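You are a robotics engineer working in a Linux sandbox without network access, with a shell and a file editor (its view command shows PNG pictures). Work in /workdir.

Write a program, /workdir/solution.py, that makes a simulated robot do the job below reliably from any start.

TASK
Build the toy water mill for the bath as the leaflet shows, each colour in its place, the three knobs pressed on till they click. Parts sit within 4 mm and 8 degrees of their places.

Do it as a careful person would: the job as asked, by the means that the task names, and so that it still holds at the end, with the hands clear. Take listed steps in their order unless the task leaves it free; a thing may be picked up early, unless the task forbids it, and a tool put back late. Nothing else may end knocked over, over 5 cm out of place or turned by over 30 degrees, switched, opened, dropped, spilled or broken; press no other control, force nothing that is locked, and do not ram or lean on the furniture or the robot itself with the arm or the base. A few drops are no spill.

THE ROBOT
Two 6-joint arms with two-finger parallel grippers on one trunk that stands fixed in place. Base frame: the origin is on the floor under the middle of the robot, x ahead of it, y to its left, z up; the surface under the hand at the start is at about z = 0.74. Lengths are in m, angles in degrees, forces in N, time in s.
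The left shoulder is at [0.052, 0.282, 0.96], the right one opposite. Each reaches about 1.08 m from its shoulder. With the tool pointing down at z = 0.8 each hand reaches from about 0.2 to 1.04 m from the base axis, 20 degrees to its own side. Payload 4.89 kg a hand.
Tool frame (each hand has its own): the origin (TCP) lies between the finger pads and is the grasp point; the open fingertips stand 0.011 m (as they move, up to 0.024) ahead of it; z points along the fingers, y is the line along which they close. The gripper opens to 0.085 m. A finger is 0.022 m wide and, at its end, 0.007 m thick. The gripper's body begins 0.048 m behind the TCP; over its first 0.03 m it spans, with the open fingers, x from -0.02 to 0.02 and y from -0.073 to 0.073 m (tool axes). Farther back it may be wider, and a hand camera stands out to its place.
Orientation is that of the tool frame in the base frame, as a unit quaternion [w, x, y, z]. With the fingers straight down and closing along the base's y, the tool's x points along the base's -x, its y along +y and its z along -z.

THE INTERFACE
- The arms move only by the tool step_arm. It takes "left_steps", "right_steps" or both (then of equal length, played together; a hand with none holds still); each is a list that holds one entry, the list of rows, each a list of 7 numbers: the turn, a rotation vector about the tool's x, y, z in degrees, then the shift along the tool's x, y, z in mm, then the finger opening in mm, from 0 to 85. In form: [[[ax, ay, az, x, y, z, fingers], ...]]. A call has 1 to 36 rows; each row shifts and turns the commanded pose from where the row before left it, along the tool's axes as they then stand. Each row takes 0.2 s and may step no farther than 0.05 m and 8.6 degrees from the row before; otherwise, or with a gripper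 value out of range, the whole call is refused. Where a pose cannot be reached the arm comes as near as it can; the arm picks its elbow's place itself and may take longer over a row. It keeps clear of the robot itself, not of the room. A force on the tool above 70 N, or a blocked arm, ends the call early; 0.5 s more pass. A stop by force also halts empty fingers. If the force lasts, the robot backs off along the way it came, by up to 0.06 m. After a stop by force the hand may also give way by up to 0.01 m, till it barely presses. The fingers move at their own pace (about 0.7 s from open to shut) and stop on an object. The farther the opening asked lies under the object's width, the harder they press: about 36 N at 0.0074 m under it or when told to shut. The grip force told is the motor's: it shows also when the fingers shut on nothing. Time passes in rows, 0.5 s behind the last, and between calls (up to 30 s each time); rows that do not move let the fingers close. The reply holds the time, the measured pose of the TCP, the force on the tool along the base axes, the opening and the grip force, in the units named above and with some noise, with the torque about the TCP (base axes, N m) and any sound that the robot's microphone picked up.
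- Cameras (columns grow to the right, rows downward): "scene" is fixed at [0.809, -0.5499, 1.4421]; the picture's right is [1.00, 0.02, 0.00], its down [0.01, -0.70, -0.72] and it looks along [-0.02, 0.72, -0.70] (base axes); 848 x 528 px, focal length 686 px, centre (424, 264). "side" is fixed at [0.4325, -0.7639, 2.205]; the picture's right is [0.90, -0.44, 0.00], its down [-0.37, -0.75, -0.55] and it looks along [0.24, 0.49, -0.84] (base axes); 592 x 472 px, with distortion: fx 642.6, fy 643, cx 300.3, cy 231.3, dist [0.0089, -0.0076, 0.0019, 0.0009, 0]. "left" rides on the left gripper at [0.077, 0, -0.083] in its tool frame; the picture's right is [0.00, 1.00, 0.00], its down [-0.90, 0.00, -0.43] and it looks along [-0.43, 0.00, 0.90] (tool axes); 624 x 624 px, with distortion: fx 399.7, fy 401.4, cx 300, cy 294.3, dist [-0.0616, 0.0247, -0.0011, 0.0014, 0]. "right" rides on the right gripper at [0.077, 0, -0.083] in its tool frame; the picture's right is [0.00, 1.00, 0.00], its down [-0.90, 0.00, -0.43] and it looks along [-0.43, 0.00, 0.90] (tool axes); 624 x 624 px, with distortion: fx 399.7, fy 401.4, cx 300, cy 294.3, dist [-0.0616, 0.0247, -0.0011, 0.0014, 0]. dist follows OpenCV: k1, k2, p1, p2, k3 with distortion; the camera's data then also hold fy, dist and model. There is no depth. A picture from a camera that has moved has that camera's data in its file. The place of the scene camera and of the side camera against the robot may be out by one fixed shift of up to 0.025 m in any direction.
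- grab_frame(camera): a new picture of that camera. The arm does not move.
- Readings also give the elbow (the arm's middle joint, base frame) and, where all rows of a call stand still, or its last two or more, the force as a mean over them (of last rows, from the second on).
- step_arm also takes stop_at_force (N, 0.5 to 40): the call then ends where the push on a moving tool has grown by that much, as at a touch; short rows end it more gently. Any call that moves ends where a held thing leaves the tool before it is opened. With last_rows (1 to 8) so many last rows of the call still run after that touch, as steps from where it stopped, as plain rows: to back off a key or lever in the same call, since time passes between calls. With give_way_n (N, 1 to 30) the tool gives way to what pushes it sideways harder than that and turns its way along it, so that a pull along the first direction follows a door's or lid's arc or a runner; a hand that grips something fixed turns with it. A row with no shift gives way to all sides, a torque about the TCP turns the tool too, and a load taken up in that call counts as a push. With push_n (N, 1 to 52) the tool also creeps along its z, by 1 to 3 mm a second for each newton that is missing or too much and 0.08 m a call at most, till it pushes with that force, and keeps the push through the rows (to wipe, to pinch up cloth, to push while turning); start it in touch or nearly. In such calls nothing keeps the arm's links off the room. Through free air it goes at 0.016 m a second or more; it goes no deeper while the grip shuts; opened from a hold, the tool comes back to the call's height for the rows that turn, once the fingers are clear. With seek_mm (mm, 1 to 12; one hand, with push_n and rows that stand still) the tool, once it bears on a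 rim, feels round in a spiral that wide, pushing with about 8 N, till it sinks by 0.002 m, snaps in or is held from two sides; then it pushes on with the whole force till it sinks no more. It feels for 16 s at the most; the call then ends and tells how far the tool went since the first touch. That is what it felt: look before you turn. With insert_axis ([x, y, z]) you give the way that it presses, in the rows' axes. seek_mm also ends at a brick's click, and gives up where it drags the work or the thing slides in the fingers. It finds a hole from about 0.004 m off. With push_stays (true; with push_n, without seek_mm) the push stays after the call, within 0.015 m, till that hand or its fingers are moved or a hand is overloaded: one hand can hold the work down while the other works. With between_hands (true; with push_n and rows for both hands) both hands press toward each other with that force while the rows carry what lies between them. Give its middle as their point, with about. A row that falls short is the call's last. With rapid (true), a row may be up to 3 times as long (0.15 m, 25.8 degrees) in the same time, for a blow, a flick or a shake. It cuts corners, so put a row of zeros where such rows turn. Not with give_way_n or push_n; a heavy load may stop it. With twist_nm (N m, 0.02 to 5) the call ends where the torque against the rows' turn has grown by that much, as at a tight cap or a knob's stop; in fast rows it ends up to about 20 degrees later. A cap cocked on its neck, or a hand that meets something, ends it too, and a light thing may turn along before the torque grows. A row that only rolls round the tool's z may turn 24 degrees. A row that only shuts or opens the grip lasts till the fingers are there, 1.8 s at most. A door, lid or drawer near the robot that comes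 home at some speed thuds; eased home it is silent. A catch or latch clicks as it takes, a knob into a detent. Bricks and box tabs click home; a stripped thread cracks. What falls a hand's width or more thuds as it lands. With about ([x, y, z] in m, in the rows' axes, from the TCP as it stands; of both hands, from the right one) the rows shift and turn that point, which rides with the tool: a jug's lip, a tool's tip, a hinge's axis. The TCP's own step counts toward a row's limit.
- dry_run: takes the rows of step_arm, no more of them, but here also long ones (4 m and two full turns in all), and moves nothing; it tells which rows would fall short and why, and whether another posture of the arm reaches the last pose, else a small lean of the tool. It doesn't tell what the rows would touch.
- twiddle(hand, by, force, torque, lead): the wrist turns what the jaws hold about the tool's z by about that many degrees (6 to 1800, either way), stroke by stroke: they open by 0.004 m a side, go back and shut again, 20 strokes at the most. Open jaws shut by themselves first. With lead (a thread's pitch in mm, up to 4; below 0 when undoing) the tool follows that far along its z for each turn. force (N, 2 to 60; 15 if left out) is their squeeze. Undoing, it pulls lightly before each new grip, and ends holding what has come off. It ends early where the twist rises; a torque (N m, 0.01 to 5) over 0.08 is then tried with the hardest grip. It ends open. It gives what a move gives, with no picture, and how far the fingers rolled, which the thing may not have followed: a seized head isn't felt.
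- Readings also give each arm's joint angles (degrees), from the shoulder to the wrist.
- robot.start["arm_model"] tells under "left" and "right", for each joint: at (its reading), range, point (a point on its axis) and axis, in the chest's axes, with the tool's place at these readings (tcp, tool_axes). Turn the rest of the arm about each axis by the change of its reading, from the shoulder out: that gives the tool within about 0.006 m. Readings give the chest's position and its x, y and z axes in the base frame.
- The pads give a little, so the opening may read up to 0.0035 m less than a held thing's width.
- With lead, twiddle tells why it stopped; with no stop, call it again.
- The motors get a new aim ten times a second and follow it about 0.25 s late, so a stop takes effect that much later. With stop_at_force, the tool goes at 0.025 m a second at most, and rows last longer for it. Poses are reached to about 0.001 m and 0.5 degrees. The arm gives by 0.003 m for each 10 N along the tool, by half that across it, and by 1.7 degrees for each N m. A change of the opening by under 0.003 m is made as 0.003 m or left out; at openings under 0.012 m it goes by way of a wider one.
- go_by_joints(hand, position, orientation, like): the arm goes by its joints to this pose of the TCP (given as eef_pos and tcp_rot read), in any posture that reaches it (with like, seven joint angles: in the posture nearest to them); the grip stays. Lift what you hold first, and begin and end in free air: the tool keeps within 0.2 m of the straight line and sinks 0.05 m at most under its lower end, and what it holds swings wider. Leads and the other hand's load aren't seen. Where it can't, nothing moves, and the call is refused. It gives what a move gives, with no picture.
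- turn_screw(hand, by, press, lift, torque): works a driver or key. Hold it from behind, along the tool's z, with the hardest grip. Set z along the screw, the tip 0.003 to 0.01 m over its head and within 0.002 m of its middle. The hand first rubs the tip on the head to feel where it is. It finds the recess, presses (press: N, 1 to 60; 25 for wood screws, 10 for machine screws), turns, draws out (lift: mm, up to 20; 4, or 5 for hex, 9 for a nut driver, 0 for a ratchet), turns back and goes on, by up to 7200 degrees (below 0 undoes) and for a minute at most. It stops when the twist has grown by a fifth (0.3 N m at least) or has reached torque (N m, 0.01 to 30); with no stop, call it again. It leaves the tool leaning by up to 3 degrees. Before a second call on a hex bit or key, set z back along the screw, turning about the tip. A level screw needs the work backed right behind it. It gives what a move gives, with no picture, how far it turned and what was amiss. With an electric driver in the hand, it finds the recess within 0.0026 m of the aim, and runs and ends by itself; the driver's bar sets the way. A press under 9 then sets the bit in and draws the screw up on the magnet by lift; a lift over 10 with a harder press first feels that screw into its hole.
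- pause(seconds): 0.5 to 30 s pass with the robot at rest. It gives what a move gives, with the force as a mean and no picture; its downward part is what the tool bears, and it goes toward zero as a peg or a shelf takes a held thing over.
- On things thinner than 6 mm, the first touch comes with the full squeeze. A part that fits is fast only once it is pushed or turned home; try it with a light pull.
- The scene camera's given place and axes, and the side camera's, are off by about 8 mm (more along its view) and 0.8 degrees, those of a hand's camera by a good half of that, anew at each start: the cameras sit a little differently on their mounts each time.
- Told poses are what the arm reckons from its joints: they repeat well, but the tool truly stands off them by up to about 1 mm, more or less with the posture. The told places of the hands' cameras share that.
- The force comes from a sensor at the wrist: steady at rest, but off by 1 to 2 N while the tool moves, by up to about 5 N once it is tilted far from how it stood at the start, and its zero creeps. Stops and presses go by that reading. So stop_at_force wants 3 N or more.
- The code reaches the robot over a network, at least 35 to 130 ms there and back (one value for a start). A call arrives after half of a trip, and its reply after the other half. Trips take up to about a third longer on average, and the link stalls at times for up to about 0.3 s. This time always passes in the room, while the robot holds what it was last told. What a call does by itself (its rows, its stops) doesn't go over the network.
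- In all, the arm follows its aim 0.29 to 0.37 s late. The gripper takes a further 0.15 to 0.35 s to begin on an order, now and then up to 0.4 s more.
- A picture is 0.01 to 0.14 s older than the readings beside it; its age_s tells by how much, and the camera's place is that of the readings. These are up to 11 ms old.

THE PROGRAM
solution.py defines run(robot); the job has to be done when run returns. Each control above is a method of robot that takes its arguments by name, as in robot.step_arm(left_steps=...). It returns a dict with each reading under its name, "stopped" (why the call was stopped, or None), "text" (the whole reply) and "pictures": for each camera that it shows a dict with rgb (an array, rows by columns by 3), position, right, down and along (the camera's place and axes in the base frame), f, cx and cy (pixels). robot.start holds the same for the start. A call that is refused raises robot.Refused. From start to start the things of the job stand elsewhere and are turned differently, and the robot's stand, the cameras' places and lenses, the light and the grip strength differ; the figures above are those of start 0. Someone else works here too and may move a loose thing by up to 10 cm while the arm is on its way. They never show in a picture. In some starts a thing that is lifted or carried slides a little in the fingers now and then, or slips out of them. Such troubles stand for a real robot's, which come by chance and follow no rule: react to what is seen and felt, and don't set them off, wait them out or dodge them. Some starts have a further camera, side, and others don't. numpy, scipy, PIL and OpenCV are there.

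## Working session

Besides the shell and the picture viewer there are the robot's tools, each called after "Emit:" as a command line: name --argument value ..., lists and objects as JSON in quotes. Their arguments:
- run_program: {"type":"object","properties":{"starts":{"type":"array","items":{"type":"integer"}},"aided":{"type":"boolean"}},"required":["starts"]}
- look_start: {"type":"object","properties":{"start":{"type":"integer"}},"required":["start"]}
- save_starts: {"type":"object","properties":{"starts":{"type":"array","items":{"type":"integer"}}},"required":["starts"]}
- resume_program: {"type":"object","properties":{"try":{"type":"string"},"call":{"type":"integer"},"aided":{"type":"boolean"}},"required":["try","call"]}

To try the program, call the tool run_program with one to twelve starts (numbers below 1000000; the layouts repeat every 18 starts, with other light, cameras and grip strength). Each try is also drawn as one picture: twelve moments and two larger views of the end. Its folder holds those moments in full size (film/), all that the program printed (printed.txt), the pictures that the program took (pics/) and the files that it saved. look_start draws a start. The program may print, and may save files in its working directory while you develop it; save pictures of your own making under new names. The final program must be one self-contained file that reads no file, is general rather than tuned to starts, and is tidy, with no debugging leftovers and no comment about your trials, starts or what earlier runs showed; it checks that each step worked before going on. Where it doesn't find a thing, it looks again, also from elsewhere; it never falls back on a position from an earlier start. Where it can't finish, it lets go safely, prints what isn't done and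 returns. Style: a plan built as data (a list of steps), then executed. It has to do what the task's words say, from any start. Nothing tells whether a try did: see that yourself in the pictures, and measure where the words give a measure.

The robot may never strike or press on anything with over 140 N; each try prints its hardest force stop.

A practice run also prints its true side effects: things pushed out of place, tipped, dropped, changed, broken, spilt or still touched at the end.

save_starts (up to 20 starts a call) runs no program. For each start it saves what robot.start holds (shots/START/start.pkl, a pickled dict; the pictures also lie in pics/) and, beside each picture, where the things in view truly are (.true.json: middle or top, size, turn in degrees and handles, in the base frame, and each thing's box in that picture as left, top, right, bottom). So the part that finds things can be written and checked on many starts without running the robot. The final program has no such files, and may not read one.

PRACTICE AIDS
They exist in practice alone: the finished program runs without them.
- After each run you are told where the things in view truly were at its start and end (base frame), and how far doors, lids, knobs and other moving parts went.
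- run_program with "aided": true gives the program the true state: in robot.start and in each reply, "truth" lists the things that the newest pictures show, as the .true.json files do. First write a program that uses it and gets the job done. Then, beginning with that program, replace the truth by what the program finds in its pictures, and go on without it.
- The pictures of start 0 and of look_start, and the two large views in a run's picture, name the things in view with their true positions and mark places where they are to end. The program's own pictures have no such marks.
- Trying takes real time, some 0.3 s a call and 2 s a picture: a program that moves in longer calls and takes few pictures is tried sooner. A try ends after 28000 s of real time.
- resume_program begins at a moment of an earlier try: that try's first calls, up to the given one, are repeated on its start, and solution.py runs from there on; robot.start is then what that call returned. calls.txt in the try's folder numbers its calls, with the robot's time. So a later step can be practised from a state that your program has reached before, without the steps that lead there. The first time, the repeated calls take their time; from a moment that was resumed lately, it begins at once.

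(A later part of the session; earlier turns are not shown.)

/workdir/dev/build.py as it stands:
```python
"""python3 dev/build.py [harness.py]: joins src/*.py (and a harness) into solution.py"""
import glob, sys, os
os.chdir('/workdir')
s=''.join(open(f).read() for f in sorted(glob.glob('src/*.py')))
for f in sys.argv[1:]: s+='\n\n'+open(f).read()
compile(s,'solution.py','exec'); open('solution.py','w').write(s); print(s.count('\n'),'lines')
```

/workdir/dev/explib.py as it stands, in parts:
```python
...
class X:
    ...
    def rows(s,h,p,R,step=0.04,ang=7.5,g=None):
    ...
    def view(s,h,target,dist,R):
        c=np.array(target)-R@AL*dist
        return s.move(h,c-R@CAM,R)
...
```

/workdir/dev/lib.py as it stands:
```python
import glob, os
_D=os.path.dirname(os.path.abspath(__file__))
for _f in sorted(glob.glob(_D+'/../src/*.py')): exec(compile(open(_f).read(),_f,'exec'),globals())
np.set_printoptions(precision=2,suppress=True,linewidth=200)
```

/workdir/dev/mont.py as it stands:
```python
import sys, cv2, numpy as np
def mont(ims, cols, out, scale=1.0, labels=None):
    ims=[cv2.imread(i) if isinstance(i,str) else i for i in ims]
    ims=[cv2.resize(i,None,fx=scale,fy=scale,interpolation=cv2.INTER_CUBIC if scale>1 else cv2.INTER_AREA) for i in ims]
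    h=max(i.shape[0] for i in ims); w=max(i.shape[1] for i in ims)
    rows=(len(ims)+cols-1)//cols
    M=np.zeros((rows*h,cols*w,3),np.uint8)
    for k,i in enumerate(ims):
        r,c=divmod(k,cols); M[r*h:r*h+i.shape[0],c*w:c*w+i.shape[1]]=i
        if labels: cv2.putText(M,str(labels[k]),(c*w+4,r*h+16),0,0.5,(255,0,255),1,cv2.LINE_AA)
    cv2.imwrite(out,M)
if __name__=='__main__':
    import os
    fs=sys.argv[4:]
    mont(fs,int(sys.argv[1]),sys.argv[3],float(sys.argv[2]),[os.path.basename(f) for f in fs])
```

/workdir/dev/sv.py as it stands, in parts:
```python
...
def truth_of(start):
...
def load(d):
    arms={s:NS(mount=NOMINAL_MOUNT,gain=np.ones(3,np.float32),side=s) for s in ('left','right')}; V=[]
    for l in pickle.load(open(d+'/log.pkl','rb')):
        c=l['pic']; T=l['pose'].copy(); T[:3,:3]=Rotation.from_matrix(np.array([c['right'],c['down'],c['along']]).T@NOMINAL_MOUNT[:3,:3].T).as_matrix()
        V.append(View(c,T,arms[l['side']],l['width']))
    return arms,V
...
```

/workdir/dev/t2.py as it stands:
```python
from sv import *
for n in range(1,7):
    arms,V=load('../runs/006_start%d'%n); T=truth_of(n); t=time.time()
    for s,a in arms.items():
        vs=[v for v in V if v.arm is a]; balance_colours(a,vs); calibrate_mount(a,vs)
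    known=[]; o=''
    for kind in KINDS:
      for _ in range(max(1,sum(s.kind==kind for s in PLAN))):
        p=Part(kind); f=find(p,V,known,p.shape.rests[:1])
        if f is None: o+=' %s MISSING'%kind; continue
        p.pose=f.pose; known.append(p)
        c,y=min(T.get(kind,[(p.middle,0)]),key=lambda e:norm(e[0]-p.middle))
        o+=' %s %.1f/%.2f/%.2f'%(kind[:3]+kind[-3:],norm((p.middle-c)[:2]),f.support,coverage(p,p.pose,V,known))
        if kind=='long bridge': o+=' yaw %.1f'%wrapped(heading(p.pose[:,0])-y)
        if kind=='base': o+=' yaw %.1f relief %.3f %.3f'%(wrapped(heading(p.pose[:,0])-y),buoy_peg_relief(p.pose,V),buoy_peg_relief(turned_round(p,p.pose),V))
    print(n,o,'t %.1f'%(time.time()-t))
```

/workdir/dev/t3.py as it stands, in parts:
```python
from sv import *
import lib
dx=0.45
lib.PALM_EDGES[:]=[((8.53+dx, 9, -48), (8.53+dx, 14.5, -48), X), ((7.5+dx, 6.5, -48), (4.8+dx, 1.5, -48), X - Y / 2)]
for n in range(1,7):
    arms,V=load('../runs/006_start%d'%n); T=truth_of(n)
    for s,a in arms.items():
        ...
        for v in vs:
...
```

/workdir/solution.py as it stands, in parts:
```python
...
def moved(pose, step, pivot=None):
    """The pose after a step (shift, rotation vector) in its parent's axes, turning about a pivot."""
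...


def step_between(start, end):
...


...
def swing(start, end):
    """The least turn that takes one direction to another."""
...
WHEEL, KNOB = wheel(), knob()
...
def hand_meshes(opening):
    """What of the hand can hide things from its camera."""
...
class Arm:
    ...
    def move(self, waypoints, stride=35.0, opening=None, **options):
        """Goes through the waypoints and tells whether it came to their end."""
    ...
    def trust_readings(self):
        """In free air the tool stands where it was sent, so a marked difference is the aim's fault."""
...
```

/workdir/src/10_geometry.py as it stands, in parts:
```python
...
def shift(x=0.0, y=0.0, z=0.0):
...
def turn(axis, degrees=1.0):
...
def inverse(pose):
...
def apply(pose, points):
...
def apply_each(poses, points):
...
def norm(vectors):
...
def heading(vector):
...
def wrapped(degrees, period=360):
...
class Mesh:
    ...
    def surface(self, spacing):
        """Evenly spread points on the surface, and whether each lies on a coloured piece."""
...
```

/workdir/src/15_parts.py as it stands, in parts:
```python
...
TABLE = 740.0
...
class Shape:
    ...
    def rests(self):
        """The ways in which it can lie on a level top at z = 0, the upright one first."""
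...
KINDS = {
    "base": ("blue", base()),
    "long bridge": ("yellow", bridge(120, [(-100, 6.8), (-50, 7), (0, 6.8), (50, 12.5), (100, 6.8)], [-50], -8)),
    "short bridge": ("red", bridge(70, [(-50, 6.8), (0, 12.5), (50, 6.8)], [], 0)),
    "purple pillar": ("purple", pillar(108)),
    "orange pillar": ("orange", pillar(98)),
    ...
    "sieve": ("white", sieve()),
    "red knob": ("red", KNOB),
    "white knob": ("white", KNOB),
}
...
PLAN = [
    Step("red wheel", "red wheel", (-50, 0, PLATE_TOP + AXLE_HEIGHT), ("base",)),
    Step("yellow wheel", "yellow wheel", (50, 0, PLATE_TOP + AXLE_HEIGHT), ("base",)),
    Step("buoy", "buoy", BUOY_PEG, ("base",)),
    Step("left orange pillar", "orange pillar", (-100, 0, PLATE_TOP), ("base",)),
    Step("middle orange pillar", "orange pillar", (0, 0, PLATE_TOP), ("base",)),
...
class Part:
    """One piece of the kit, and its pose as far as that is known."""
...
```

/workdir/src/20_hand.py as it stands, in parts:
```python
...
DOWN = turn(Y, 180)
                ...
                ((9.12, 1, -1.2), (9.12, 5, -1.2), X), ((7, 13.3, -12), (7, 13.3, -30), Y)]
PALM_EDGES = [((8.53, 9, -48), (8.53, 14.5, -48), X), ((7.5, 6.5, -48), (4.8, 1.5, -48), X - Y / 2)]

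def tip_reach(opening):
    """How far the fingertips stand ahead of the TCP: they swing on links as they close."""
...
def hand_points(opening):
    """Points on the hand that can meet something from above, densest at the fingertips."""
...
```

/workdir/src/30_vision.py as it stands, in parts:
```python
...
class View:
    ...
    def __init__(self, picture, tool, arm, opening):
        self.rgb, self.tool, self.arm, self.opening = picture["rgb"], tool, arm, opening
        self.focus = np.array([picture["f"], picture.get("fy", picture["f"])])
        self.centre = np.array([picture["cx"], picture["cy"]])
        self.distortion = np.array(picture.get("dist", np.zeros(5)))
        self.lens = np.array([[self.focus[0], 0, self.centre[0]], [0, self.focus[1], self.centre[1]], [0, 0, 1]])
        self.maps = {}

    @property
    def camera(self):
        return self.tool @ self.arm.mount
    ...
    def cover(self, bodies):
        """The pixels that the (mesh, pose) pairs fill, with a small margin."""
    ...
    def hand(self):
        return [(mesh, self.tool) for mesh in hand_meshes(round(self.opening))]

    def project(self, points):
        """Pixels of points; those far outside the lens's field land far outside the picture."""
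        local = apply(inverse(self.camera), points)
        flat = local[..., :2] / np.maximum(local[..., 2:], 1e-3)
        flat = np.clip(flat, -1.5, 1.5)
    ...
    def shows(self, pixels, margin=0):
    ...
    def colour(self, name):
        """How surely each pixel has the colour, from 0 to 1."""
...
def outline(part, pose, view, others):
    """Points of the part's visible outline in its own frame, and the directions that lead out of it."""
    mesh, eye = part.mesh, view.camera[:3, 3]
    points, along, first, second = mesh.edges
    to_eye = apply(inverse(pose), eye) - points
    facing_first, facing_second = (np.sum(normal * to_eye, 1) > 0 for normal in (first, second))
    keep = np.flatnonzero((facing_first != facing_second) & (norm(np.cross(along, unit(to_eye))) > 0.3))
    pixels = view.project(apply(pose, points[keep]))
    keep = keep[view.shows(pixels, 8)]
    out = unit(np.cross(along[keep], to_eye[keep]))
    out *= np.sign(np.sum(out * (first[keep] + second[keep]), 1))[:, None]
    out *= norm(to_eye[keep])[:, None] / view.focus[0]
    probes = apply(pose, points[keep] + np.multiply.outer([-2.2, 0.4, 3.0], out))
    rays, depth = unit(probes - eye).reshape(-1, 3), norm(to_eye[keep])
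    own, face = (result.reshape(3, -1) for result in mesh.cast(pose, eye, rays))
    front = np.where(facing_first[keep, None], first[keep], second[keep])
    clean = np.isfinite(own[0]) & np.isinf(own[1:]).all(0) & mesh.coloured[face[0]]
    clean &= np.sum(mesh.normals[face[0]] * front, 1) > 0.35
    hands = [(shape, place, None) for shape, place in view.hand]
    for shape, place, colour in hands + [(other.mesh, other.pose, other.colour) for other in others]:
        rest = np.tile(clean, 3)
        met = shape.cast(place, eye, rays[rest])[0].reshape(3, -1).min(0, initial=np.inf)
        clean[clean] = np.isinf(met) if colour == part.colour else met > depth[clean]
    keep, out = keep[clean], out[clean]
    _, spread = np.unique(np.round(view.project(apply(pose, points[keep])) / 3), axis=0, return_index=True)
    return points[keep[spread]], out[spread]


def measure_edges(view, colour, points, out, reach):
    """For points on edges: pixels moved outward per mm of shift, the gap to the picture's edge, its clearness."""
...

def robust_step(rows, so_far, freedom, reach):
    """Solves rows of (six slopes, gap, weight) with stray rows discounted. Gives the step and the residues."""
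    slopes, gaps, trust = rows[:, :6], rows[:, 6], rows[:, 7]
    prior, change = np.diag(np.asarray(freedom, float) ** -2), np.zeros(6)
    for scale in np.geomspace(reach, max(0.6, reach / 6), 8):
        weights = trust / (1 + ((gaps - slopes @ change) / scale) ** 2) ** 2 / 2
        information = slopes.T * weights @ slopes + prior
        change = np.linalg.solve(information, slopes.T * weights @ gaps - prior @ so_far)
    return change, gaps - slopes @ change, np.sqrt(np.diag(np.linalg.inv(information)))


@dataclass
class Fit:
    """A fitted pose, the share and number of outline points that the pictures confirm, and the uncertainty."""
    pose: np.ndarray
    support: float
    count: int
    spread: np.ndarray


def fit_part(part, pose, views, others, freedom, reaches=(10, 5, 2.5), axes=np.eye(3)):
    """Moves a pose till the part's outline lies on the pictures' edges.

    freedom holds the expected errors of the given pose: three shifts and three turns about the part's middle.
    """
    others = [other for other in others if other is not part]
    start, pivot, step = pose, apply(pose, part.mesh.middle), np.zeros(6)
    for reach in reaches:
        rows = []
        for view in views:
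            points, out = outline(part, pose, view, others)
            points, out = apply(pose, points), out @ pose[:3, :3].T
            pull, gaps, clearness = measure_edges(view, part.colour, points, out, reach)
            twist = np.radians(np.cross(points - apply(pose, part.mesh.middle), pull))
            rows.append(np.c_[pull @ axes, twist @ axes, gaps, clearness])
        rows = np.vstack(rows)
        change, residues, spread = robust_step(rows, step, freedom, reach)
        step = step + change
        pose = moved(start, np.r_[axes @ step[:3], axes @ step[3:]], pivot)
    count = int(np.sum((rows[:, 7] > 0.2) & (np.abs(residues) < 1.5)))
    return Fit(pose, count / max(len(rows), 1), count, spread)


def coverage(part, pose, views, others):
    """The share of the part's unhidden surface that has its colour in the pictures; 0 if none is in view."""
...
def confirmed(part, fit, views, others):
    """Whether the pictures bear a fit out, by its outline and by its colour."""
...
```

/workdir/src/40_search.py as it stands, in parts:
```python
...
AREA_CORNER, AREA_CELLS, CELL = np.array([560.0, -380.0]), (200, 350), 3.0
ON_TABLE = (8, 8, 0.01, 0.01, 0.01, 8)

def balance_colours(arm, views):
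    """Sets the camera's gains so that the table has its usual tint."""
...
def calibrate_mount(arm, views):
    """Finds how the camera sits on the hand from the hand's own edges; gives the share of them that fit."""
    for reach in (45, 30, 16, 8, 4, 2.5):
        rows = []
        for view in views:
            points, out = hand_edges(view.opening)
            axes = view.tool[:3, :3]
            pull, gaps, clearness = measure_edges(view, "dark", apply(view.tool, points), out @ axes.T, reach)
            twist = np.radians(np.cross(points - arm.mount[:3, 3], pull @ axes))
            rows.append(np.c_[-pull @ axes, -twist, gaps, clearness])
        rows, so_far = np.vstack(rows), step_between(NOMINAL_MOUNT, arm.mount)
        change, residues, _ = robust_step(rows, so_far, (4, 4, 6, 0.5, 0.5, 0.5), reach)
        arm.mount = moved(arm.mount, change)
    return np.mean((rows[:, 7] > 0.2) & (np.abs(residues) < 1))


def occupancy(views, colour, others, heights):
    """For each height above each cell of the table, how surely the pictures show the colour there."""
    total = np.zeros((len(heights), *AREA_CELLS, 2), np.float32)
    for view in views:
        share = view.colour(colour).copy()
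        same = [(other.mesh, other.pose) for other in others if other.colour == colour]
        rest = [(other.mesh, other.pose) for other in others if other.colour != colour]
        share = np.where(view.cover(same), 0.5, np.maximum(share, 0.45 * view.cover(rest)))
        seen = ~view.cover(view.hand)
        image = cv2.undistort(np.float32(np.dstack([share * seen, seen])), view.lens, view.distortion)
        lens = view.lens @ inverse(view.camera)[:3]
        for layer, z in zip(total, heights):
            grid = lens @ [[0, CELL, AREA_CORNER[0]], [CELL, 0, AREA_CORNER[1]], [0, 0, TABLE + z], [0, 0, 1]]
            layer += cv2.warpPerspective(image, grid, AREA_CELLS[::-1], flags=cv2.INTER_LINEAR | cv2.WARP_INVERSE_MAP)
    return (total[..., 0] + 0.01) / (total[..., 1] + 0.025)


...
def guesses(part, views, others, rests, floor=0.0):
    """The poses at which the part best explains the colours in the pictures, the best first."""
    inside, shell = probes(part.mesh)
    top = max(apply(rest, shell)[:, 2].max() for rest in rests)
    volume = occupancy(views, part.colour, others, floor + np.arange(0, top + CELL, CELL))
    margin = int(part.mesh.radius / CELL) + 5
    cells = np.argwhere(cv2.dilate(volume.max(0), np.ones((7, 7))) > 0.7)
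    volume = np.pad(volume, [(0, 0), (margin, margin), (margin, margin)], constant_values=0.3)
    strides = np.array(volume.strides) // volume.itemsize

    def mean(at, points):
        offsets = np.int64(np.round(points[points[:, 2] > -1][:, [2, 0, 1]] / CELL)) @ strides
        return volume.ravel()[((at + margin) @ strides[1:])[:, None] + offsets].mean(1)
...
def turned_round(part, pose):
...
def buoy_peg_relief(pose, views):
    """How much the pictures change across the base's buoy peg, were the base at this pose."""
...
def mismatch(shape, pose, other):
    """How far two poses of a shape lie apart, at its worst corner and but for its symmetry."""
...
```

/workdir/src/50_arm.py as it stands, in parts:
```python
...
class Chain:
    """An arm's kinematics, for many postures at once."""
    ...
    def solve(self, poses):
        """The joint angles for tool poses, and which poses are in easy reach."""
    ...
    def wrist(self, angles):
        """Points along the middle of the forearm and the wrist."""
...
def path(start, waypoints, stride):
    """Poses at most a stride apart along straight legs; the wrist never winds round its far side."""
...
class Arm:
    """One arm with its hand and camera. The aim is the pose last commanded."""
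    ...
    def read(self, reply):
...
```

```bash
cd /workdir; python3 - <<'E'
p='/workdir/src/20_hand.py'
s=open(p).read()
s=s.replace("PALM_EDGES = [((8.53, 9, -48), (8.53, 14.5, -48), X), ((7.5, 6.5, -48), (4.8, 1.5, -48), X - Y / 2)]","PALM_EDGES = [((8.93, 9, -48), (8.93, 14.5, -48), X), ((8.05, 6.5, -48), (5.35, 1.5, -48), X - Y / 2)]")
open(p,'w').write(s)
p='/workdir/src/30_vision.py'
s=open(p).read()
old=s[s.index('def robust_step'):s.index('@dataclass\nclass Fit')]
new='''def robust_step(rows, so_far, freedom, reach):
    """Solves rows of (six slopes, gap, weight), discounting strays and allowing for blur that swells outlines.

    Gives the step, the gaps that are left, and the step's uncertainty.
    """
    slopes, gaps, trust = np.c_[rows[:, :6], np.ones(len(rows))], rows[:, 6], rows[:, 7]
    trust = trust / max(2, trust.sum() / 30)
    prior, change = np.diag(np.r_[freedom, 0.5] ** -2.0), np.zeros(7)
    for scale in np.geomspace(reach, max(0.6, reach / 6), 8):
        weights = 4 * trust / (1 + ((gaps - slopes @ change) / scale) ** 2) ** 2
        information = slopes.T * weights @ slopes + prior
        change = np.linalg.solve(information, slopes.T * weights @ gaps - prior @ np.r_[so_far, 0])
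    return change[:6], gaps - slopes @ change, np.sqrt(np.diag(np.linalg.inv(information)))[:6]


'''
s=s.replace(old,new)
open(p,'w').write(s)
p='/workdir/src/40_search.py'
s=open(p).read()
s=s.replace('''            rows.append(np.c_[-pull @ axes, -twist, gaps, clearness])
''','''            rows.append(np.c_[-pull @ axes, -twist, gaps, clearness][view.shows(view.project(points), 4)])
''').replace('''            pull, gaps, clearness = measure_edges(view, "dark", apply(view.tool, points), out @ axes.T, reach)
            twist = np.radians(np.cross(points - arm.mount[:3, 3], pull @ axes))
''','''            points = apply(view.tool, points)
            pull, gaps, clearness = measure_edges(view, "dark", points, out @ axes.T, reach)
            twist = np.radians(np.cross(points - view.camera[:3, 3], pull)) @ axes
''').replace("(4, 4, 6, 0.5, 0.5, 0.5)","(5, 5, 8, 1, 1, 1)")
open(p,'w').write(s)
E
cd dev; sed -i '/^dx=/d;/^lib.PALM/d' t3.py; python3 t3.py 2>/dev/null | cut -c1-9,78-; python3 t2.py | tail -2
```

```text
1 l 0.93 ] [ 0.78 -0.43  0.27 -0.22  0.21 -0.31] [-0.56  0.59] [0.33 0.3 ]
1 r 0.91 ] [ 1.89  3.73 -3.79 -0.16  0.04  0.13] [-0.13 -0.27] [0.36 0.31]
2 l 0.85 ] [-5.86 -0.96 12.61  0.07 -0.41 -0.06] [ 1.37 -0.61] [0.43 0.67]
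2 r 0.96 ] [-0.69 -2.45 -1.45  0.19  0.16 -0.04] [0.58 0.34] [0.62 0.39]
3 l 0.93 ] [ 0.21  1.75 -3.3   0.06  0.22 -0.14] [-1.2   0.21] [0.66 0.77]
3 r 0.96 ] [ 3.03  4.57 -3.48  0.36  0.01  0.19] [-0.21 -0.88] [0.51 0.93]
4 l 0.83 ] [-0.36  6.87  2.49 -0.38 -0.32  0.21] [-0.05 -0.08] [0.45 0.41]
4 r 0.92 ] [ 0.82  1.59 -3.23 -0.27 -0.46  0.28] [0.63 0.59] [0.26 0.57]
5 l 0.89 25 -0.42  7.66 -0.09  0.03  0.39] [1.28 0.23] [0.23 0.39]
5 r 0.94 ] [-3.9   1.11  2.    0.3   0.19  0.01] [-1.27  0.29] [0.21 0.39]
6 l 0.80 ] [ 1.93 -0.6  -6.94 -0.54  0.34  0.45] [ 1.06 -0.65] [0.41 0.56]
6 r 0.97 ] [0.86 1.25 0.02 0.02 0.26 0.37] [-0.81 -0.38] [0.39 0.58]
5  basase 0.8/0.89/0.96 yaw -0.5 relief 0.059 0.011 londge 1.3/0.80/0.82 yaw 0.3 shodge 0.5/0.84/0.96 purlar 1.2/0.94/0.70 oralar 1.4/0.96/0.91 oralar 1.3/0.78/0.81 grelar 1.1/0.97/0.95 grelar 1.1/0.82/0.95 redeel 1.2/0.82/0.91 yeleel 1.3/0.97/0.87 pineel 1.2/0.82/0.83 larnel 1.5/0.92/0.90 smanel 1.5/0.92/0.86 buouoy 0.9/0.69/0.78 spiner 0.5/0.79/0.70 sieeve 1.0/1.00/0.86 rednob 0.0/0.84/0.85 whinob 0.0/0.75/0.77 whinob 0.0/0.53/0.82 t 12.3
6  basase 0.8/0.91/0.97 yaw 179.5 relief 0.009 0.062 londge 0.8/0.74/0.84 yaw -0.4 shodge 0.8/0.84/0.93 purlar 0.6/0.79/0.57 oralar 1.1/0.99/0.90 oralar 0.7/0.91/0.80 grelar 0.1/0.92/0.95 grelar 0.3/1.00/0.96 redeel 0.8/0.99/0.91 yeleel 1.1/1.00/0.88 pineel 0.8/0.82/0.76 larnel 0.8/0.97/0.88 smanel 1.0/0.93/0.89 buouoy 0.7/0.91/0.79 spiner 0.9/0.81/0.69 sieeve 0.5/1.00/0.91 rednob 0.0/0.85/0.83 whinob 0.0/0.75/0.76 whinob 0.0/0.70/0.66 t 13.0
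```

```bash
cd /workdir; cat > src/60_planning.py <<'E'


# ---------------------------------------------------------------------------------------------
# Planning grasps and ways. Every part is approached and left straight from above.
# ---------------------------------------------------------------------------------------------

TRAVEL_FLOOR = TABLE + 118
TAKE_GAP, RELEASE_GAP = 6.0, 4.0
BITES = (12, 8, 6, 4, 2, 0.5)


class Mishap(Exception):
    """Something didn't go as planned."""


class Terrain:
    """The tops of parts, as obstacles for whatever comes from above."""
    CORNER, CELLS, CELL = np.array([200.0, -800.0], np.float32), (550, 800), 2.0

    def __init__(self, bodies):
        self.tops = {0: np.zeros(self.CELLS, np.float32)}
        for mesh, pose in bodies:
            points = apply(pose, mesh.surface(1.4)[0])
            np.maximum.at(self.tops[0].ravel(), self.cells(points), points[:, 2])

    def cells(self, points):
        rows, columns = (np.clip(np.int32((points[..., k] - self.CORNER[k]) / self.CELL + 0.5), 0, self.CELLS[k] - 1)
                         for k in (0, 1))
        return rows * self.CELLS[1] + columns

    def top(self, cells, margin):
        if margin not in self.tops:
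            size = 2 * round(margin / self.CELL) + 1
            form = cv2.MORPH_ELLIPSE if margin < 30 else cv2.MORPH_RECT
            self.tops[margin] = cv2.dilate(self.tops[0], cv2.getStructuringElement(form, (size, size)))
        return self.tops[margin].ravel()[cells]

    def overlaps(self, points, *margins):
        """How far each set of points has to rise to stand over all that lies within each margin of it."""
        cells = self.cells(points)
        return [(self.top(cells, margin) - points[..., 2]).max(-1) for margin in margins]

    def clear_rise(self, points):
        """How far each set of points has to rise to travel."""
        return np.maximum(np.maximum(self.overlaps(points, 20)[0] + 20, TRAVEL_FLOOR - points[..., 2].min(-1)), 0)


def raised(poses, rise):
    poses = poses.copy()
    poses[..., 2, 3] += rise
    return poses


@dataclass(frozen=True, eq=False)
class Grasp:
    """The tool's pose in a part's frame, for one of its grips."""
    grip: Grip
    tool: np.ndarray
    bite: float


@lru_cache(maxsize=None)
def grasps_of(shape):
    return [Grasp(grip, shift(*grip.middle) @ turn(Z, heading(grip.across) - 90) @ turn(Y, lean) @ DOWN
                  @ shift(z=bite - tip_reach(grip.width)), bite)
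            for grip in shape.grips for lean in np.arange(-180, 180, 7.5) for bite in BITES]


def stance_costs(arm, part, pose, tools, width, gap, terrain):
    """How awkward it is to hold the part at this pose with each tool pose; inf where it can't be done."""
    opening = round(width + 2 * gap)
    hand = hand_points(opening) + Z * (tip_reach(width) - tip_reach(opening))
    costs = np.full(len(tools), np.inf)
    upright = (tools[:, 2, 2] < -0.54) & (np.abs(tools[:, 2, 1]) < 0.2)
    unwound = np.einsum("nij,ij->n", tools[:, :3, :3], DOWN[:3, :3]) > -0.85
    live = np.flatnonzero(upright & unwound)
    live = live[apply_each(tools[live], hand[ConvexHull(hand).vertices])[..., 2].min(1) > TABLE + 1.8]
    if not len(live):
        return costs
    points = apply_each(tools[live], hand)
    touching, *near = (overlap > -1.8 for overlap in terrain.overlaps(points, 2, 4, 6, 10, 16))
    touching |= Terrain([(part.mesh, pose)]).overlaps(points, 0)[0] > -1.8
    cargo = apply(pose, part.mesh.surface(8)[0])
    rise = np.maximum(terrain.clear_rise(points), terrain.clear_rise(cargo)) + 15
    (low, easy), (high, easy_high) = arm.chain.solve(tools[live]), arm.chain.solve(raised(tools[live], rise))
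    touching |= terrain.overlaps(arm.chain.wrist(low), 70)[0] > -70
    elbow, roll = np.minimum(low, high)[:, Chain.ELBOW], low[:, Chain.ROLL]
    lean = np.degrees(np.arcsin(-tools[live, 2, 0]))
    cost = np.array([3, 1.5, 0.7, 0.3]) @ near + ((lean - 5) / 25) ** 2 + (roll / 100) ** 2
    cost += (np.maximum(35 - elbow, 0) / 14) ** 2 + (np.degrees(tools[live, 2, 1]) / 5) ** 2
    costs[live] = np.where(easy & easy_high & ~touching, cost, np.inf)
    return costs


def stances(arm, part, pose, gap, terrain):
    """For each grasp, the least cost of holding the part at this pose, and the part's frame that gives it."""
    frames, costs = pose @ part.shape.twins, []
    for grip, grasps in itertools.groupby(grasps_of(part.shape), lambda grasp: grasp.grip):
        tools = frames[None] @ np.array([grasp.tool for grasp in grasps])[:, None]
        flat = stance_costs(arm, part, pose, tools.reshape(-1, 4, 4), grip.width, gap, terrain)
        costs.append(flat.reshape(-1, len(frames)))
    costs = np.vstack(costs)
    return costs.min(1), part.shape.twins[costs.argmin(1)]


@dataclass
class Carry:
    """A way to take a part from one pose to another with one grasp. The twins turn it at both ends."""
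    cost: float
    arm: Arm
    grasp: Grasp
    start_twin: np.ndarray
    end_twin: np.ndarray
    end: np.ndarray


class Planner:
    """Finds how to carry one part among the others."""

    def __init__(self, arms, part, terrain):
        self.arms, self.part, self.terrain, self.known = arms, part, terrain, {}

    def stances(self, arm, pose, gap):
        key = arm.side, pose.tobytes(), gap
        if key not in self.known:
            self.known[key] = stances(arm, self.part, pose, gap, self.terrain)
        return self.known[key]

    def direct(self, start, end):
        grasps, options = grasps_of(self.part.shape), []
        shallow = np.array([3 / (1 + grasp.bite / 2) for grasp in grasps])
        for arm in self.arms:
            take, start_twins = self.stances(arm, start, TAKE_GAP)
            leave, end_twins = self.stances(arm, end, RELEASE_GAP)
            costs = take + leave + shallow
            k = costs.argmin()
            options.append(Carry(costs[k], arm, grasps[k], start_twins[k], end_twins[k], end))
        return min(options, key=lambda carry: carry.cost)

    def free_spots(self, margin):
        """Places on the table with room for the part and the hand, the handiest first."""
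        spots = np.mgrid[660:880:15, -200:480:15, TABLE:TABLE + 1].reshape(3, -1).T
        spots = spots[self.terrain.top(self.terrain.cells(spots), round(self.part.mesh.radius + margin)) == 0]
        return spots[np.argsort(norm((spots - [740, 30, TABLE]) * [2, 1, 0]))]

    def first_leg(self, end):
        """The carry to begin with: to the end, or to a spot from which the end is easier to reach."""
        start = self.part.pose
        best = self.direct(start, end)
        cost = best.cost
        spots = [spot for margin in (50, 35, 20) for spot in self.free_spots(margin)[:1]]
        for spot, rest, yaw in itertools.product(spots[:2], self.part.shape.rests, (0, 90, 180, 270, 45, 225)):
            if cost < 14:
                break
            between = shift(*spot) @ turn(Z, heading(end[:, 0]) + yaw) @ rest
            first = self.direct(start, between)
            if first.cost < cost:
                both = max(first.cost, self.direct(between, end).cost) + 4
                best, cost = (first, both) if both < cost else (best, cost)
        if not np.isfinite(cost):
            raise Mishap(f"the {self.part.kind} can't be grasped where it lies")
        return best


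def route(arm, goal, terrain, cargo):
    """The shortest of a few ways from the arm's aim to a goal in free air, with these points on the tool."""
    start = raised(arm.aim, terrain.clear_rise(apply(arm.aim, cargo)))
    low, high = sorted(pose[2, 3] for pose in (start, goal))
    ways = []
    for height, back in itertools.product((low, high, high + 30, high + 60, high + 110), (0, 80, 170)):
        vias = [shift(-back, 0, max(height - pose[2, 3], 0)) @ pose for pose in (start, goal)]
        ways.append([start, *vias, goal])
    for way in sorted(ways, key=lambda way: norm(np.diff([pose[:3, 3] for pose in way], axis=0)).sum()):
        poses = path(start, way, 12)
        points = apply_each(poses, cargo)
        if terrain.overlaps(points, 14)[0].max() < -12 and points[..., 2].min() > TRAVEL_FLOOR - 25:
            angles, easy = arm.chain.solve(poses)
            if easy[3:].all() and terrain.overlaps(arm.chain.wrist(angles), 70)[0].max() < -70:
                return way
    raise Mishap("no free way was found")
E
cat > dev/t4.py <<'E'
from sv import *
def world(n):
    T=truth_of(n); parts=[]
    for k,v in T.items():
        if k in KINDS:
            for c,y in v: p=Part(k); p.pose=shift(c[0],c[1],TABLE)@turn(Z,y)@p.shape.rests[0]; parts.append(p)
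    b=[p for p in parts if p.kind=='base'][0]
    for k,dy in (('white knob',-18),('white knob',30),('red knob',100)): parts.append(Part(k,shift(b.pose[0,3]-107,b.pose[1,3]+dy,TABLE)))
    return b,parts
for n in map(int,sys.argv[1:]):
    st=pickle.load(open('../shots/%d/start.pkl'%n,'rb')); arms=[Arm(NS(start=st),s) for s in ('left','right')]
    b,parts=world(n); loose=[p for p in parts if p is not b]; print('start',n,b.pose[:2,3]); t=time.time(); o=''
    for step in PLAN:
        p=[p for p in loose if p.kind==step.kind]
        if not p: print('missing',step.kind); continue
        p=p[0]; loose.remove(p); end=b.pose@shift(*step.place)
        for leg in range(3):
            ter=Terrain([(q.mesh,q.pose) for q in parts if q is not p])
            try: c=Planner(arms,p,ter).first_leg(end)
            except Mishap as m: o+='\n !!%s %s\n'%(step.name,m); p.pose=end; break
            a,e=p.pose@c.start_twin@c.grasp.tool,c.end@c.end_twin@c.grasp.tool
            f=lambda T:'%.0f/%.0f'%(np.degrees(np.arcsin(-T[2,0])),wrapped(heading(T[:,1])-90))
            o+=' %s:%s %.0f b%g %s>%s%s;'%(step.name.replace('pillar','').replace('middle','m').replace('left','l'),c.arm.side[0],c.cost,c.grasp.bite,f(a),f(e),'' if c.end is end else ' FERRY')
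            cargo=np.vstack([hand_points(round(c.grasp.grip.width)),apply(inverse(c.grasp.tool),p.mesh.surface(8)[0])])
            c.arm.aim=a
            try: route(c.arm,raised(e,ter.clear_rise(apply(e,cargo))+10),ter,cargo)
            except Mishap: o+=' NOROUTE'
            p.pose=c.end
            if c.end is end: break
    print(o,'t %.0f'%(time.time()-t))
E
cd dev; python3 t4.py 0 3
```

```text
start 0 [853. 146.]
 red wheel:l 1 b12 8/-22>8/0; yellow wheel:l 1 b12 8/31>8/0; buoy:r 1 b6 8/25>8/30; l orange :l 1 b12 0/9>0/-75; m orange :l 1 b12 8/-3>8/-60; purple :l 1 b12 8/7>8/-60; long bridge:l 3 b2 0/-79>0/-90; pink wheel:r 1 b12 8/-7>8/0 FERRY; pink wheel:l 1 b12 8/0>8/0; spinner:l 2 b4 0/13>0/0; small funnel:l 1 b8 8/-24>8/-60; red knob:l 2 b4 8/0>8/-60; l green :l 4 b12 30/1>30/60; m green :l 2 b12 23/-28>23/-75; short bridge:l 3 b2 0/-89>0/-90; l white knob:l 2 b6 0/-45>0/0; m white knob:l 2 b6 0/0>0/-15; large funnel:l 1 b12 8/9>8/-60; sieve:l 1 b8 0/12>0/0; t 20
start 3 [894. 134.]
 red wheel:l 1 b12 8/-20>8/-1; yellow wheel:l 0 b12 8/14>8/-1; buoy:l 1 b6 8/-24>8/14; l orange :l 1 b12 0/3>0/-76; m orange :l 1 b12 8/43>8/-61; purple :l 1 b12 15/1>15/-61; long bridge:l 3 b2 0/-76>0/-91; pink wheel:r 8 b6 45/0>45/-1; spinner:l 2 b2 15/0>15/-1; small funnel:l 1 b6 8/-38>8/-46; red knob:l 3 b2 15/45>15/-61; l green :l 6 b6 23/-23>23/-61; m green :l 2 b8 23/2>23/-76; short bridge:l 4 b2 -0/-102>-0/-91; l white knob:l 2 b4 8/-45>8/-1; m white knob:l 2 b4 8/-15>8/-16; large funnel:l 1 b12 8/-1>8/-61; sieve:l 1 b6 8/9>8/-1; t 14
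```

```bash
cd /workdir; python3 - <<'E'
p='/workdir/src/30_vision.py'
s=open(p).read()
s=s.replace('''        self.maps = {}

    @property
    def camera''','''        self.carried, self.maps = None, {}

    @property
    def camera''')
s=s.replace('''        return [(mesh, self.tool) for mesh in hand_meshes(round(self.opening))]
''','''        return [(mesh, self.tool) for mesh in hand_meshes(round(self.opening))]

    def around(self, part, parts):
        """The other parts in this picture, with the one that the hand carried."""
        return [other for other in [*parts, self.carried] if other not in (part, None)]
''')
s=s.replace('''    for shape, place, colour in hands + [(other.mesh, other.pose, other.colour) for other in others]:
''','''    for shape, place, colour in hands + [(other.mesh, other.pose, other.colour) for other in view.around(part, others)]:
''')
s=s.replace('''    others = [other for other in others if other is not part]
    start, pivot''','''    start, pivot''')
s=s.replace('''for other in others if other is not part]
        free =''','''for other in view.around(part, others)]
        free =''')
s=s.replace('''    """A fitted pose, the share and number of outline points that the pictures confirm, and the uncertainty."""
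    pose: np.ndarray
    support: float
    count: int
    spread: np.ndarray
''','''    """A fitted pose, how many outline points should show, how many do, and the pose's uncertainty."""
    pose: np.ndarray
    expected: int
    count: int
    spread: np.ndarray

    @property
    def support(self):
        return self.count / max(self.expected, 1)
''')
s=s.replace("return Fit(pose, count / max(len(rows), 1), count, spread)","return Fit(pose, len(rows), count, spread)")
open(p,'w').write(s)
p='/workdir/src/40_search.py'
s=open(p).read()
s=s.replace('''def occupancy(views, colour, others, heights):
    """For each height above each cell of the table, how surely the pictures show the colour there."""''','''def occupancy(part, views, others, heights):
    """For each height above each cell of the table, how surely the pictures show the part's colour there."""''')
s=s.replace('''        share = view.colour(colour).copy()
        same = [(other.mesh, other.pose) for other in others if other.colour == colour]
        rest = [(other.mesh, other.pose) for other in others if other.colour != colour]
        share = np.where(view.cover(same), 0.5, np.maximum(share, 0.45 * view.cover(rest)))
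''','''        same = [(other.mesh, other.pose) for other in view.around(part, others) if other.colour == part.colour]
        rest = [(other.mesh, other.pose) for other in view.around(part, others) if other.colour != part.colour]
        share = np.where(view.cover(same), 0.5, np.maximum(view.colour(part.colour), 0.45 * view.cover(rest)))
''')
s=s.replace("occupancy(views, part.colour, others, floor","occupancy(part, views, others, floor")
s=s.replace("ON_TABLE = (8, 8, 0.01, 0.01, 0.01, 8)","ON_TABLE = (8, 8, 0.4, 0.1, 0.1, 8)")
open(p,'w').write(s)
E
cat > src/70_job.py <<'E'


# ---------------------------------------------------------------------------------------------
# The job.
# ---------------------------------------------------------------------------------------------

def stance(x, y, z, yaw=0, lean=0):
    return shift(x, y, z) @ turn(Z, yaw) @ turn(Y, -lean) @ DOWN


# Tool poses and finger openings from which the hands' cameras see the whole table.
LOOKOUTS = {"left": [(stance(710, 170, 990), 85), (stance(810, 190, 1020, -25, 22), 45),
                     (stance(810, 390, 1020, 25, 22), 85), (stance(700, 430, 990), 45)],
            "right": [(stance(700, -130, 990), 85), (stance(810, -150, 1020, -15, 22), 45),
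                      (stance(800, -30, 1020, 30, 22), 85)]}
PARKING = {"left": stance(520, 500, 1040), "right": stance(520, -480, 1040)}
ATTEMPTS = 6
ARM_GIVE = np.array([0.15, 0.15, 0.3])
NUDGES = [(0, 0), (0, 0), (1.4, 0), (-1.4, 0), (0, 1.4), (0, -1.4), (2.6, 0), (-2.6, 0)]


@dataclass
class Hold:
    """A part in a hand, and its pose in the tool frame."""
    arm: Arm
    part: Part
    grip: Grip
    pose: np.ndarray

    def tool_for(self, pose):
        return pose @ inverse(self.pose)


class Builder:
    """Knows where the parts are, and carries out the steps of the plan."""

    def __init__(self, robot):
        self.arms = [Arm(robot, side) for side in LOOKOUTS]
        self.base = Part("base")
        self.loose = sorted((Part(step.kind) for step in PLAN), key=lambda part: list(KINDS).index(part.kind))
        self.built = {"base": self.base}
        self.hold, self.calibrated = None, False

    # Seeing

    @property
    def known(self):
        return [part for part in [*self.built.values(), *self.loose] if part.pose is not None]

    def terrain(self, without=None):
        return Terrain([(part.mesh, part.pose) for part in self.known if part is not without])

    def look(self, arm):
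        view = arm.look()
        if self.hold and self.hold.arm is arm:
            view.carried = Part(self.hold.part.kind, view.tool @ self.hold.pose)
        return view

    def survey(self):
        """Looks over the table with both hands, and finds every loose part anew."""
        views = []
        for arm in self.arms:
            own = []
            for pose, opening in LOOKOUTS[arm.side]:
                self.travel(arm, pose, opening)
                own.append(self.look(arm))
            if not self.calibrated:
                balance_colours(arm, own)
                calibrate_mount(arm, own)
            views += own
        self.calibrated = True
        self.follow_base(views)
        for part in self.loose:
            if part.pose is not None and not self.follow(part, views):
                part.pose = None
        for part in self.loose:
            if part.pose is None:
                self.search(part, views)

    def search(self, part, views):
        """Looks for a loose part in the pictures: upright first, then fallen over."""
        part.pose, rests = None, part.shape.rests
        fit = find(part, views, self.known, rests[:1]) or find(part, views, self.known, rests[1:])
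        part.pose = fit and fit.pose
        return fit is not None

    def follow(self, part, views):
        """Updates a loose part's pose from the pictures; tells whether it is still about there."""
        fit = fit_part(part, settled(part, part.pose), views, self.known, ON_TABLE, (14, 7, 3, 2.5))
        there = confirmed(part, fit, views, self.known)
        if there:
            part.pose = fit.pose
        return there

    def follow_base(self, views):
        """Updates the pose of the base, with all that stands on it."""
        base, fit = self.base, None
        if base.pose is not None:
            fit = fit_part(base, settled(base, base.pose), views, self.known, ON_TABLE, (14, 7, 3, 2.5))
        if fit is None or fit.support < 0.55 or not confirmed(base, fit, views, self.known):
            fit = find(base, views, [part for part in self.loose if part.pose is not None], base.shape.rests[:1])
            if fit is None:
                raise Mishap("the base isn't seen")
            both = fit.pose, turned_round(base, fit.pose)
            if base.pose is None:
                fit.pose = max(both, key=lambda pose: buoy_peg_relief(pose, views))
            else:
                fit.pose = max(both, key=lambda pose: pose[:, 0] @ base.pose[:, 0])
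        for part in self.built.values():
            if part is not base:
                part.pose = fit.pose @ inverse(base.pose) @ part.pose
        base.pose = fit.pose

    def follow_held(self, view):
        """Checks how the part lies in the fingers."""
        hold = self.hold
        fit = fit_part(view.carried, view.carried.pose, [view], self.known, (0.7, 0.3, 0.7, 0.5, 0.7, 0.5),
                       (14, 7, 3, 2.5), view.tool[:3, :3])
        if not confirmed(view.carried, fit, [view], self.known):
            return
        view.carried.pose, hold.pose = fit.pose, inverse(view.tool) @ fit.pose

    def place_of(self, step, views=()):
        """Where the step's part belongs, going by the parts that take it as the pictures show them."""
        place = self.base.pose @ shift(*step.place)
        spots, offsets = [], []
        for name in step.on:
            support = self.built[name]
            nominal = self.base.pose @ shift(*PLACES[name])
            spot = apply(nominal, (0, 0, support.mesh.high[2])) if support.shape.turned else place[:3, 3]
            if views and support is not self.base:
                fit = fit_part(support, support.pose, views, self.known, (1, 1, 0.2, 0.3, 0.3, 0.3), (6, 3, 2.5))
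                support.pose = fit.pose
            twin = min(support.pose @ support.shape.twins, key=lambda pose: norm((pose - nominal)[:3, :3].ravel()))
            spots.append(spot)
            offsets.append((apply(twin @ inverse(nominal), spot) - spot) * [1, 1, 0])
        centre, offset = np.mean(spots, 0), np.mean(offsets, 0)
        levers = (spots - centre) * [1, 1, 0]
        yaw = np.degrees(np.cross(levers, offsets)[:, 2].sum() / (np.sum(levers ** 2) + 1))
        return moved(place, np.r_[offset, yaw * Z], centre)

    # Moving

    def cargo(self, arm, opening):
        points = hand_points(round(opening))
        if self.hold and self.hold.arm is arm:
            points = np.vstack([points, apply(self.hold.pose, self.hold.part.mesh.surface(6)[0])])
        return points

    def go(self, arm, waypoints, **options):
        """A move that has to come to its end."""
        arrived = arm.move(waypoints, **options)
        self.check_hold(arm)
        if not arrived:
            raise Mishap(f"the {arm.side} hand was stopped on its way")

    def check_hold(self, arm):
        hold = self.hold
        if hold and hold.arm is arm and arm.width < arm.opening + 1.2:
            self.hold = None
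            raise Mishap(f"the {hold.part.kind} slipped out of the fingers")

    def travel(self, arm, goal, opening=None):
        """Takes the hand through free air to as near over the goal as that allows."""
        for other in self.arms:
            if other is not arm and norm((other.aim - PARKING[other.side])[:3, 3]) > 5:
                self.fly(other, PARKING[other.side], None)
        self.fly(arm, goal, opening)

    def fly(self, arm, goal, opening):
        self.lift(arm)
        terrain, cargo = self.terrain(), self.cargo(arm, max(arm.width, opening or 0))
        goal = raised(goal, terrain.clear_rise(apply(goal, cargo)))
        self.go(arm, route(arm, goal, terrain, cargo), stride=28, opening=opening)
        arm.trust_readings()

    def lift(self, arm):
        rise = self.terrain().clear_rise(apply(arm.aim, self.cargo(arm, arm.width)))
        if rise > 3:
            self.go(arm, [raised(arm.aim, rise * share) for share in (0.02, 0.06, 0.12, 0.2, 0.32, 0.5, 0.75, 1)])

    def take(self, part, carry):
        """Grasps a loose part and lifts it."""
        arm, grasp, width = carry.arm, carry.grasp, carry.grasp.grip.width
        planned = part.pose = settled(part, part.pose @ carry.start_twin)
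        self.travel(arm, planned @ grasp.tool, width + 2 * TAKE_GAP)
        views = [self.look(arm)]
        if not self.follow(part, views):
            self.search(part, views)
            raise Mishap(f"the {part.kind} isn't where it was")
        if mismatch(part.shape, part.pose, planned) > 8:
            raise Mishap(f"the {part.kind} has moved")
        tool = settled(part, part.pose) @ grasp.tool
        self.go(arm, [raised(tool, arm.aim[2, 3] - tool[2, 3] - 5), tool], stop_at_force=6)
        views = [self.look(arm)]
        fit = fit_part(part, part.pose, views, self.known, (1.5, 1.5, 0.4, 0.1, 0.1, 1.5), (14, 7, 3, 2.5))
        if confirmed(part, fit, views, self.known):
            part.pose = fit.pose
        held = centred(inverse(views[0].tool) @ part.pose, grasp.grip)
        arm.grip(width - (9 if part.shape is KNOB else 5.5))
        if abs(arm.width - width) > 3.5:
            arm.grip(width + 2 * TAKE_GAP)
            part.pose = None
            raise Mishap(f"the fingers missed the {part.kind}")
        self.hold, part.pose = Hold(arm, part, grasp.grip, held), None

    def release(self):
        hold, self.hold = self.hold, None
        hold.part.pose = hold.arm.pose @ hold.pose
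        hold.arm.grip(hold.grip.width + 2 * RELEASE_GAP)
        return hold.part

    def put_down(self, pose):
        """Sets the held part on the table."""
        arm = self.hold.arm
        self.travel(arm, self.hold.tool_for(pose))
        self.follow_held(self.look(arm))
        tool = self.hold.tool_for(pose)
        self.go(arm, [raised(tool, arm.aim[2, 3] - tool[2, 3] - 5), raised(tool, 6)], stop_at_force=6)
        arm.move([raised(tool, -2)], stride=1.5, stop_at_force=4)
        self.check_hold(arm)
        part = self.release()
        self.lift(arm)
        part.pose = pose

    def insert(self, step, twin):
        """Brings the held part to its place and lowers it till it sits."""
        hold, arm = self.hold, self.hold.arm

        def goal(views=()):
            return hold.tool_for(self.place_of(step, views) @ twin)

        for _ in range(3):
            expected = goal()
            self.travel(arm, expected)
            overview = self.look(arm)
            self.follow_held(overview)
            self.follow_base([overview])
            tool = goal([overview])
            if norm((tool - expected)[:3, 3]) < 12:
                break
        body = apply(self.place_of(step), hold.part.mesh.surface(2)[0])
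        depth = self.terrain().overlaps(body, 4)[0]
        for nudge in NUDGES:
            hover = raised(tool, depth + 9)
            self.go(arm, [raised(hover, max(arm.aim[2, 3] - hover[2, 3] - 5, 0)), hover], stop_at_force=6)
            views = [overview, self.look(arm)]
            self.follow_held(views[1])
            self.follow_base(views)
            tool = goal(views)
            aimed = shift(*nudge) @ tool
            self.go(arm, [raised(aimed, depth + 3)], stride=4)
            arm.move([raised(aimed, -1.5)], stride=1.5, stop_at_force=5)
            self.check_hold(arm)
            short = arm.pose[2, 3] - tool[2, 3]
            if short < (depth - 3.5 if step.clicks else 2.5):
                return tool
            self.go(arm, [raised(arm.aim, depth + 6 - short)], stride=6)
        raise Mishap(f"the {step.name} doesn't go into its place")

    def press(self, arm, seat):
        """Presses straight down toward the seat, harder and harder, till a click is heard."""
        axes = seat[:3, :3]
        give = axes @ (ARM_GIVE * (axes.T @ -Z))
        start, rest, push = arm.aim, arm.force[2], 0.0
        for depth in np.arange(2, 30, 2.0):
            arm.move([shift(*give[:2] * (push + 6), -depth) @ start], stride=1)
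            push = arm.force[2] - rest
            clicked = "click" in arm.text
            if clicked or push > 52 or arm.stopped:
                break
        arm.move([raised(start, arm.pose[2, 3] - start[2, 3])], stride=3)
        return clicked

    def perform(self, step):
        """Adds one part to the mill."""
        while True:
            part = self.choose(step.kind)
            place = self.place_of(step)
            carry = Planner(self.arms, part, self.terrain(part)).first_leg(place)
            self.take(part, carry)
            if carry.end is place:
                break
            self.put_down(carry.end @ carry.end_twin)
        seat = self.insert(step, carry.end_twin)
        clicked = not step.clicks or self.press(carry.arm, seat)
        self.release()
        self.lift(carry.arm)
        views = [self.look(carry.arm)]
        self.follow_base(views)
        place = self.place_of(step) @ carry.end_twin
        fit = fit_part(part, place, views, self.known, (1, 1, 1, 1, 1, 1), (10, 5, 2.5))
        part.pose = fit.pose
        self.loose.remove(part)
        self.built[step.name] = part

    def choose(self, kind):
        """A loose part of the kind, looked for again if none is known."""
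        for again in (False, True):
            if again:
                self.survey()
            for part in self.loose:
                if part.kind == kind and part.pose is not None:
                    return part
        raise Mishap(f"no {kind} is found")

    def free_hand(self):
        """Sets down what the hand still holds."""
        if self.hold:
            part = self.hold.part
            spot = Planner(self.arms, part, self.terrain()).free_spots(35)[0]
            now = self.hold.arm.pose @ self.hold.pose
            self.put_down(settled(part, shift(*(spot - now[:3, 3])) @ now))

    def build(self):
        for step in PLAN:
            for _ in range(ATTEMPTS):
                try:
                    self.free_hand()
                    if self.base.pose is None:
                        self.survey()
                    self.perform(step)
                    break
                except Mishap as mishap:
                    print(f"{step.name}: {mishap}")
            else:
                return

    def finish(self):
        self.free_hand()
        for arm in self.arms:
            self.fly(arm, PARKING[arm.side], None)


PLACES = {"base": (0, 0, 0), **{step.name: step.place for step in PLAN}}


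def settled(part, pose):
    """The pose made to lie truly on the table, in the nearest of the part's ways of lying."""
    ups = [(twin[:3, :3] @ rest[2, :3], rest[2, 3] - rest[2, :3] @ twin[:3, :3].T @ twin[:3, 3])
           for rest in part.shape.rests for twin in part.shape.twins]
    up, height = max(ups, key=lambda entry: entry[0] @ pose[2, :3])
    level_pose = moved(pose, step_between(np.eye(4), swing(pose[:3, :3] @ up, Z)), apply(pose, part.mesh.middle))
    return raised(level_pose, TABLE + height - level_pose[2, 3])


def centred(pose, grip):
    """A part's pose in the tool frame once the pads have closed on it."""
    middle, across = apply(pose, grip.middle), pose[:3, :3] @ grip.across
    square = step_between(np.eye(4), swing(across, Y))[3:]
    return moved(pose, np.r_[0, -middle[1], 0, square], middle)


def run(robot):
    builder = Builder(robot)
    builder.build()
    builder.finish()
    missing = [step.name for step in PLAN if step.name not in builder.built]
    print("Not done: " + ", ".join(missing) if missing else "The water mill is built.")
E
cat > dev/h_log.py <<'E'
# development harness: logs everything to out.txt / log.pkl
import pickle, sys, time, traceback, builtins
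np.set_printoptions(precision=2, suppress=True, linewidth=250)
_OUT = open('out.txt', 'w', buffering=1); _LOG = []; _S = dict(calls=0, truth=None, b=None, t=0)
def _p(*a): builtins.print(*a, file=_OUT)
def print(*a): builtins.print(*a); _p('PRINT', *a)
_NAMES={'water mill base':'base','long mill bridge':'long bridge','short mill bridge':'short bridge','mill spinner':'spinner','mill sieve':'sieve','toy buoy':'buoy'}
def _true(kind, mid):
    th=[t for t in (_S['truth'] or []) if (_NAMES.get(t['name']) or t['name'].replace(' mill','').replace(' paddle',''))==kind]
    if not th: return ''
    t=min(th,key=lambda t:norm(np.array(t['centre'])*1000-mid)); return 'true-est %s tilt %s yaw %s'%(np.array(t['centre'])*1000-mid,t['tilt'],t['yaw'])
class _Robot:
    def __init__(s, r): s.r=r; s.start=r.start; s.Refused=r.Refused
    def step_arm(s, **k):
        r=s.r.step_arm(**k); _S['calls']+=1; side='left' if 'left_steps' in k else 'right'; _S['t']=r['time_s']
        _LOG.append(('step',k,{a:b for a,b in r.items() if a not in ('pictures','truth')}))
        extra=[l for l in r['text'].split('\n') if not l.startswith(('time_s','left_','right_','chest','truth')) and 'joints allow' not in l]
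        _p('  #%d t%.0f %s n%d %s'%(_S['calls'],r['time_s'],side[0],len(k[side+'_steps'][0]),k.get('stop_at_force','')),np.array(r[side+'_eef_pos'])*1000,'F',r[side+'_wrist_force'],'w %.1f'%(1000*r[side+'_grip_width']),' '.join(extra)[:230].replace("the force on the tool changed by as much as was asked; the commanded pose now lies on the row's line, as far along as the tool got",'TOUCH'))
        return r
    def grab_frame(s, **k):
        r=s.r.grab_frame(**k); _S['calls']+=1; _S['truth']=r.get('truth')
        if isinstance(_S['truth'],dict): _S['truth']=_S['truth'].get('things')
        _LOG.append(('grab',k,{'pictures':{c:{a:(b if a!='rgb' else cv2.imencode('.png',b)[1]) for a,b in p.items()} for c,p in r['pictures'].items()},'truth':_S['truth']}))
        _p('  #%d LOOK'%_S['calls'],k['camera'],'pic',sum(l[0]=='grab' for l in _LOG)-1); return r
_fit=fit_part; _depth=[0]
def fit_part(part,pose,views,others,freedom,*a):
    f=_fit(part,pose,views,others,freedom,*a)
    if not _depth[0]:
        mid=apply(f.pose,part.mesh.middle); d=step_between(pose,f.pose); d[:3]=mid-apply(pose,part.mesh.middle)
        _p('    fit',part.kind,'v%d'%len(views),'%d/%d'%(f.count,f.expected),'cov %.2f'%coverage(part,f.pose,views,others),'at',mid.round(1),'d',d,'sd',f.spread[:3],_true(part.kind,mid))
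    return f
_find=find
def find(part,views,*a):
    _depth[0]+=1; f=_find(part,views,*a); _depth[0]-=1
    _p('    find',part.kind,f and ('%d/%d'%(f.count,f.expected),apply(f.pose,part.mesh.middle).round(1),f.pose[2,:3],_true(part.kind,apply(f.pose,part.mesh.middle)))); return f
def _wrap(name,show=lambda *a:''):
    f=getattr(Builder,name)
    def g(self,*a,**k):
        _S['b']=self; _p(name.upper(),show(*a),'real %.0f'%(time.time()-_S['t0'])); return f(self,*a,**k)
    setattr(Builder,name,g)
_wrap('perform',lambda s:s.name); _wrap('take',lambda p,c:'%s %s cost %.1f bite %s'%(p.kind,c.arm.side,c.cost,c.grasp.bite)); _wrap('insert'); _wrap('press'); _wrap('release'); _wrap('survey'); _wrap('put_down')
_move=Arm.move
def _mv(self,w,*a,**k):
    ok=_move(self,w,*a,**k); _p('      goal-pose',step_between(self.pose,w[-1])); return ok
Arm.move=_mv
_run=run
def run(robot):
    _S['t0']=time.time()
    try: _run(_Robot(robot))
    except Exception: _p(traceback.format_exc()); builtins.print(traceback.format_exc()[-700:])
    pickle.dump((robot.start,_LOG),open('log.pkl','wb')); builtins.print('real %.0f'%(time.time()-_S['t0']))
E
python3 dev/build.py dev/h_log.py; python3 -m pyflakes solution.py 2>&1 | head
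```

```text
1539 lines
python3.13: No module named pyflakes
```

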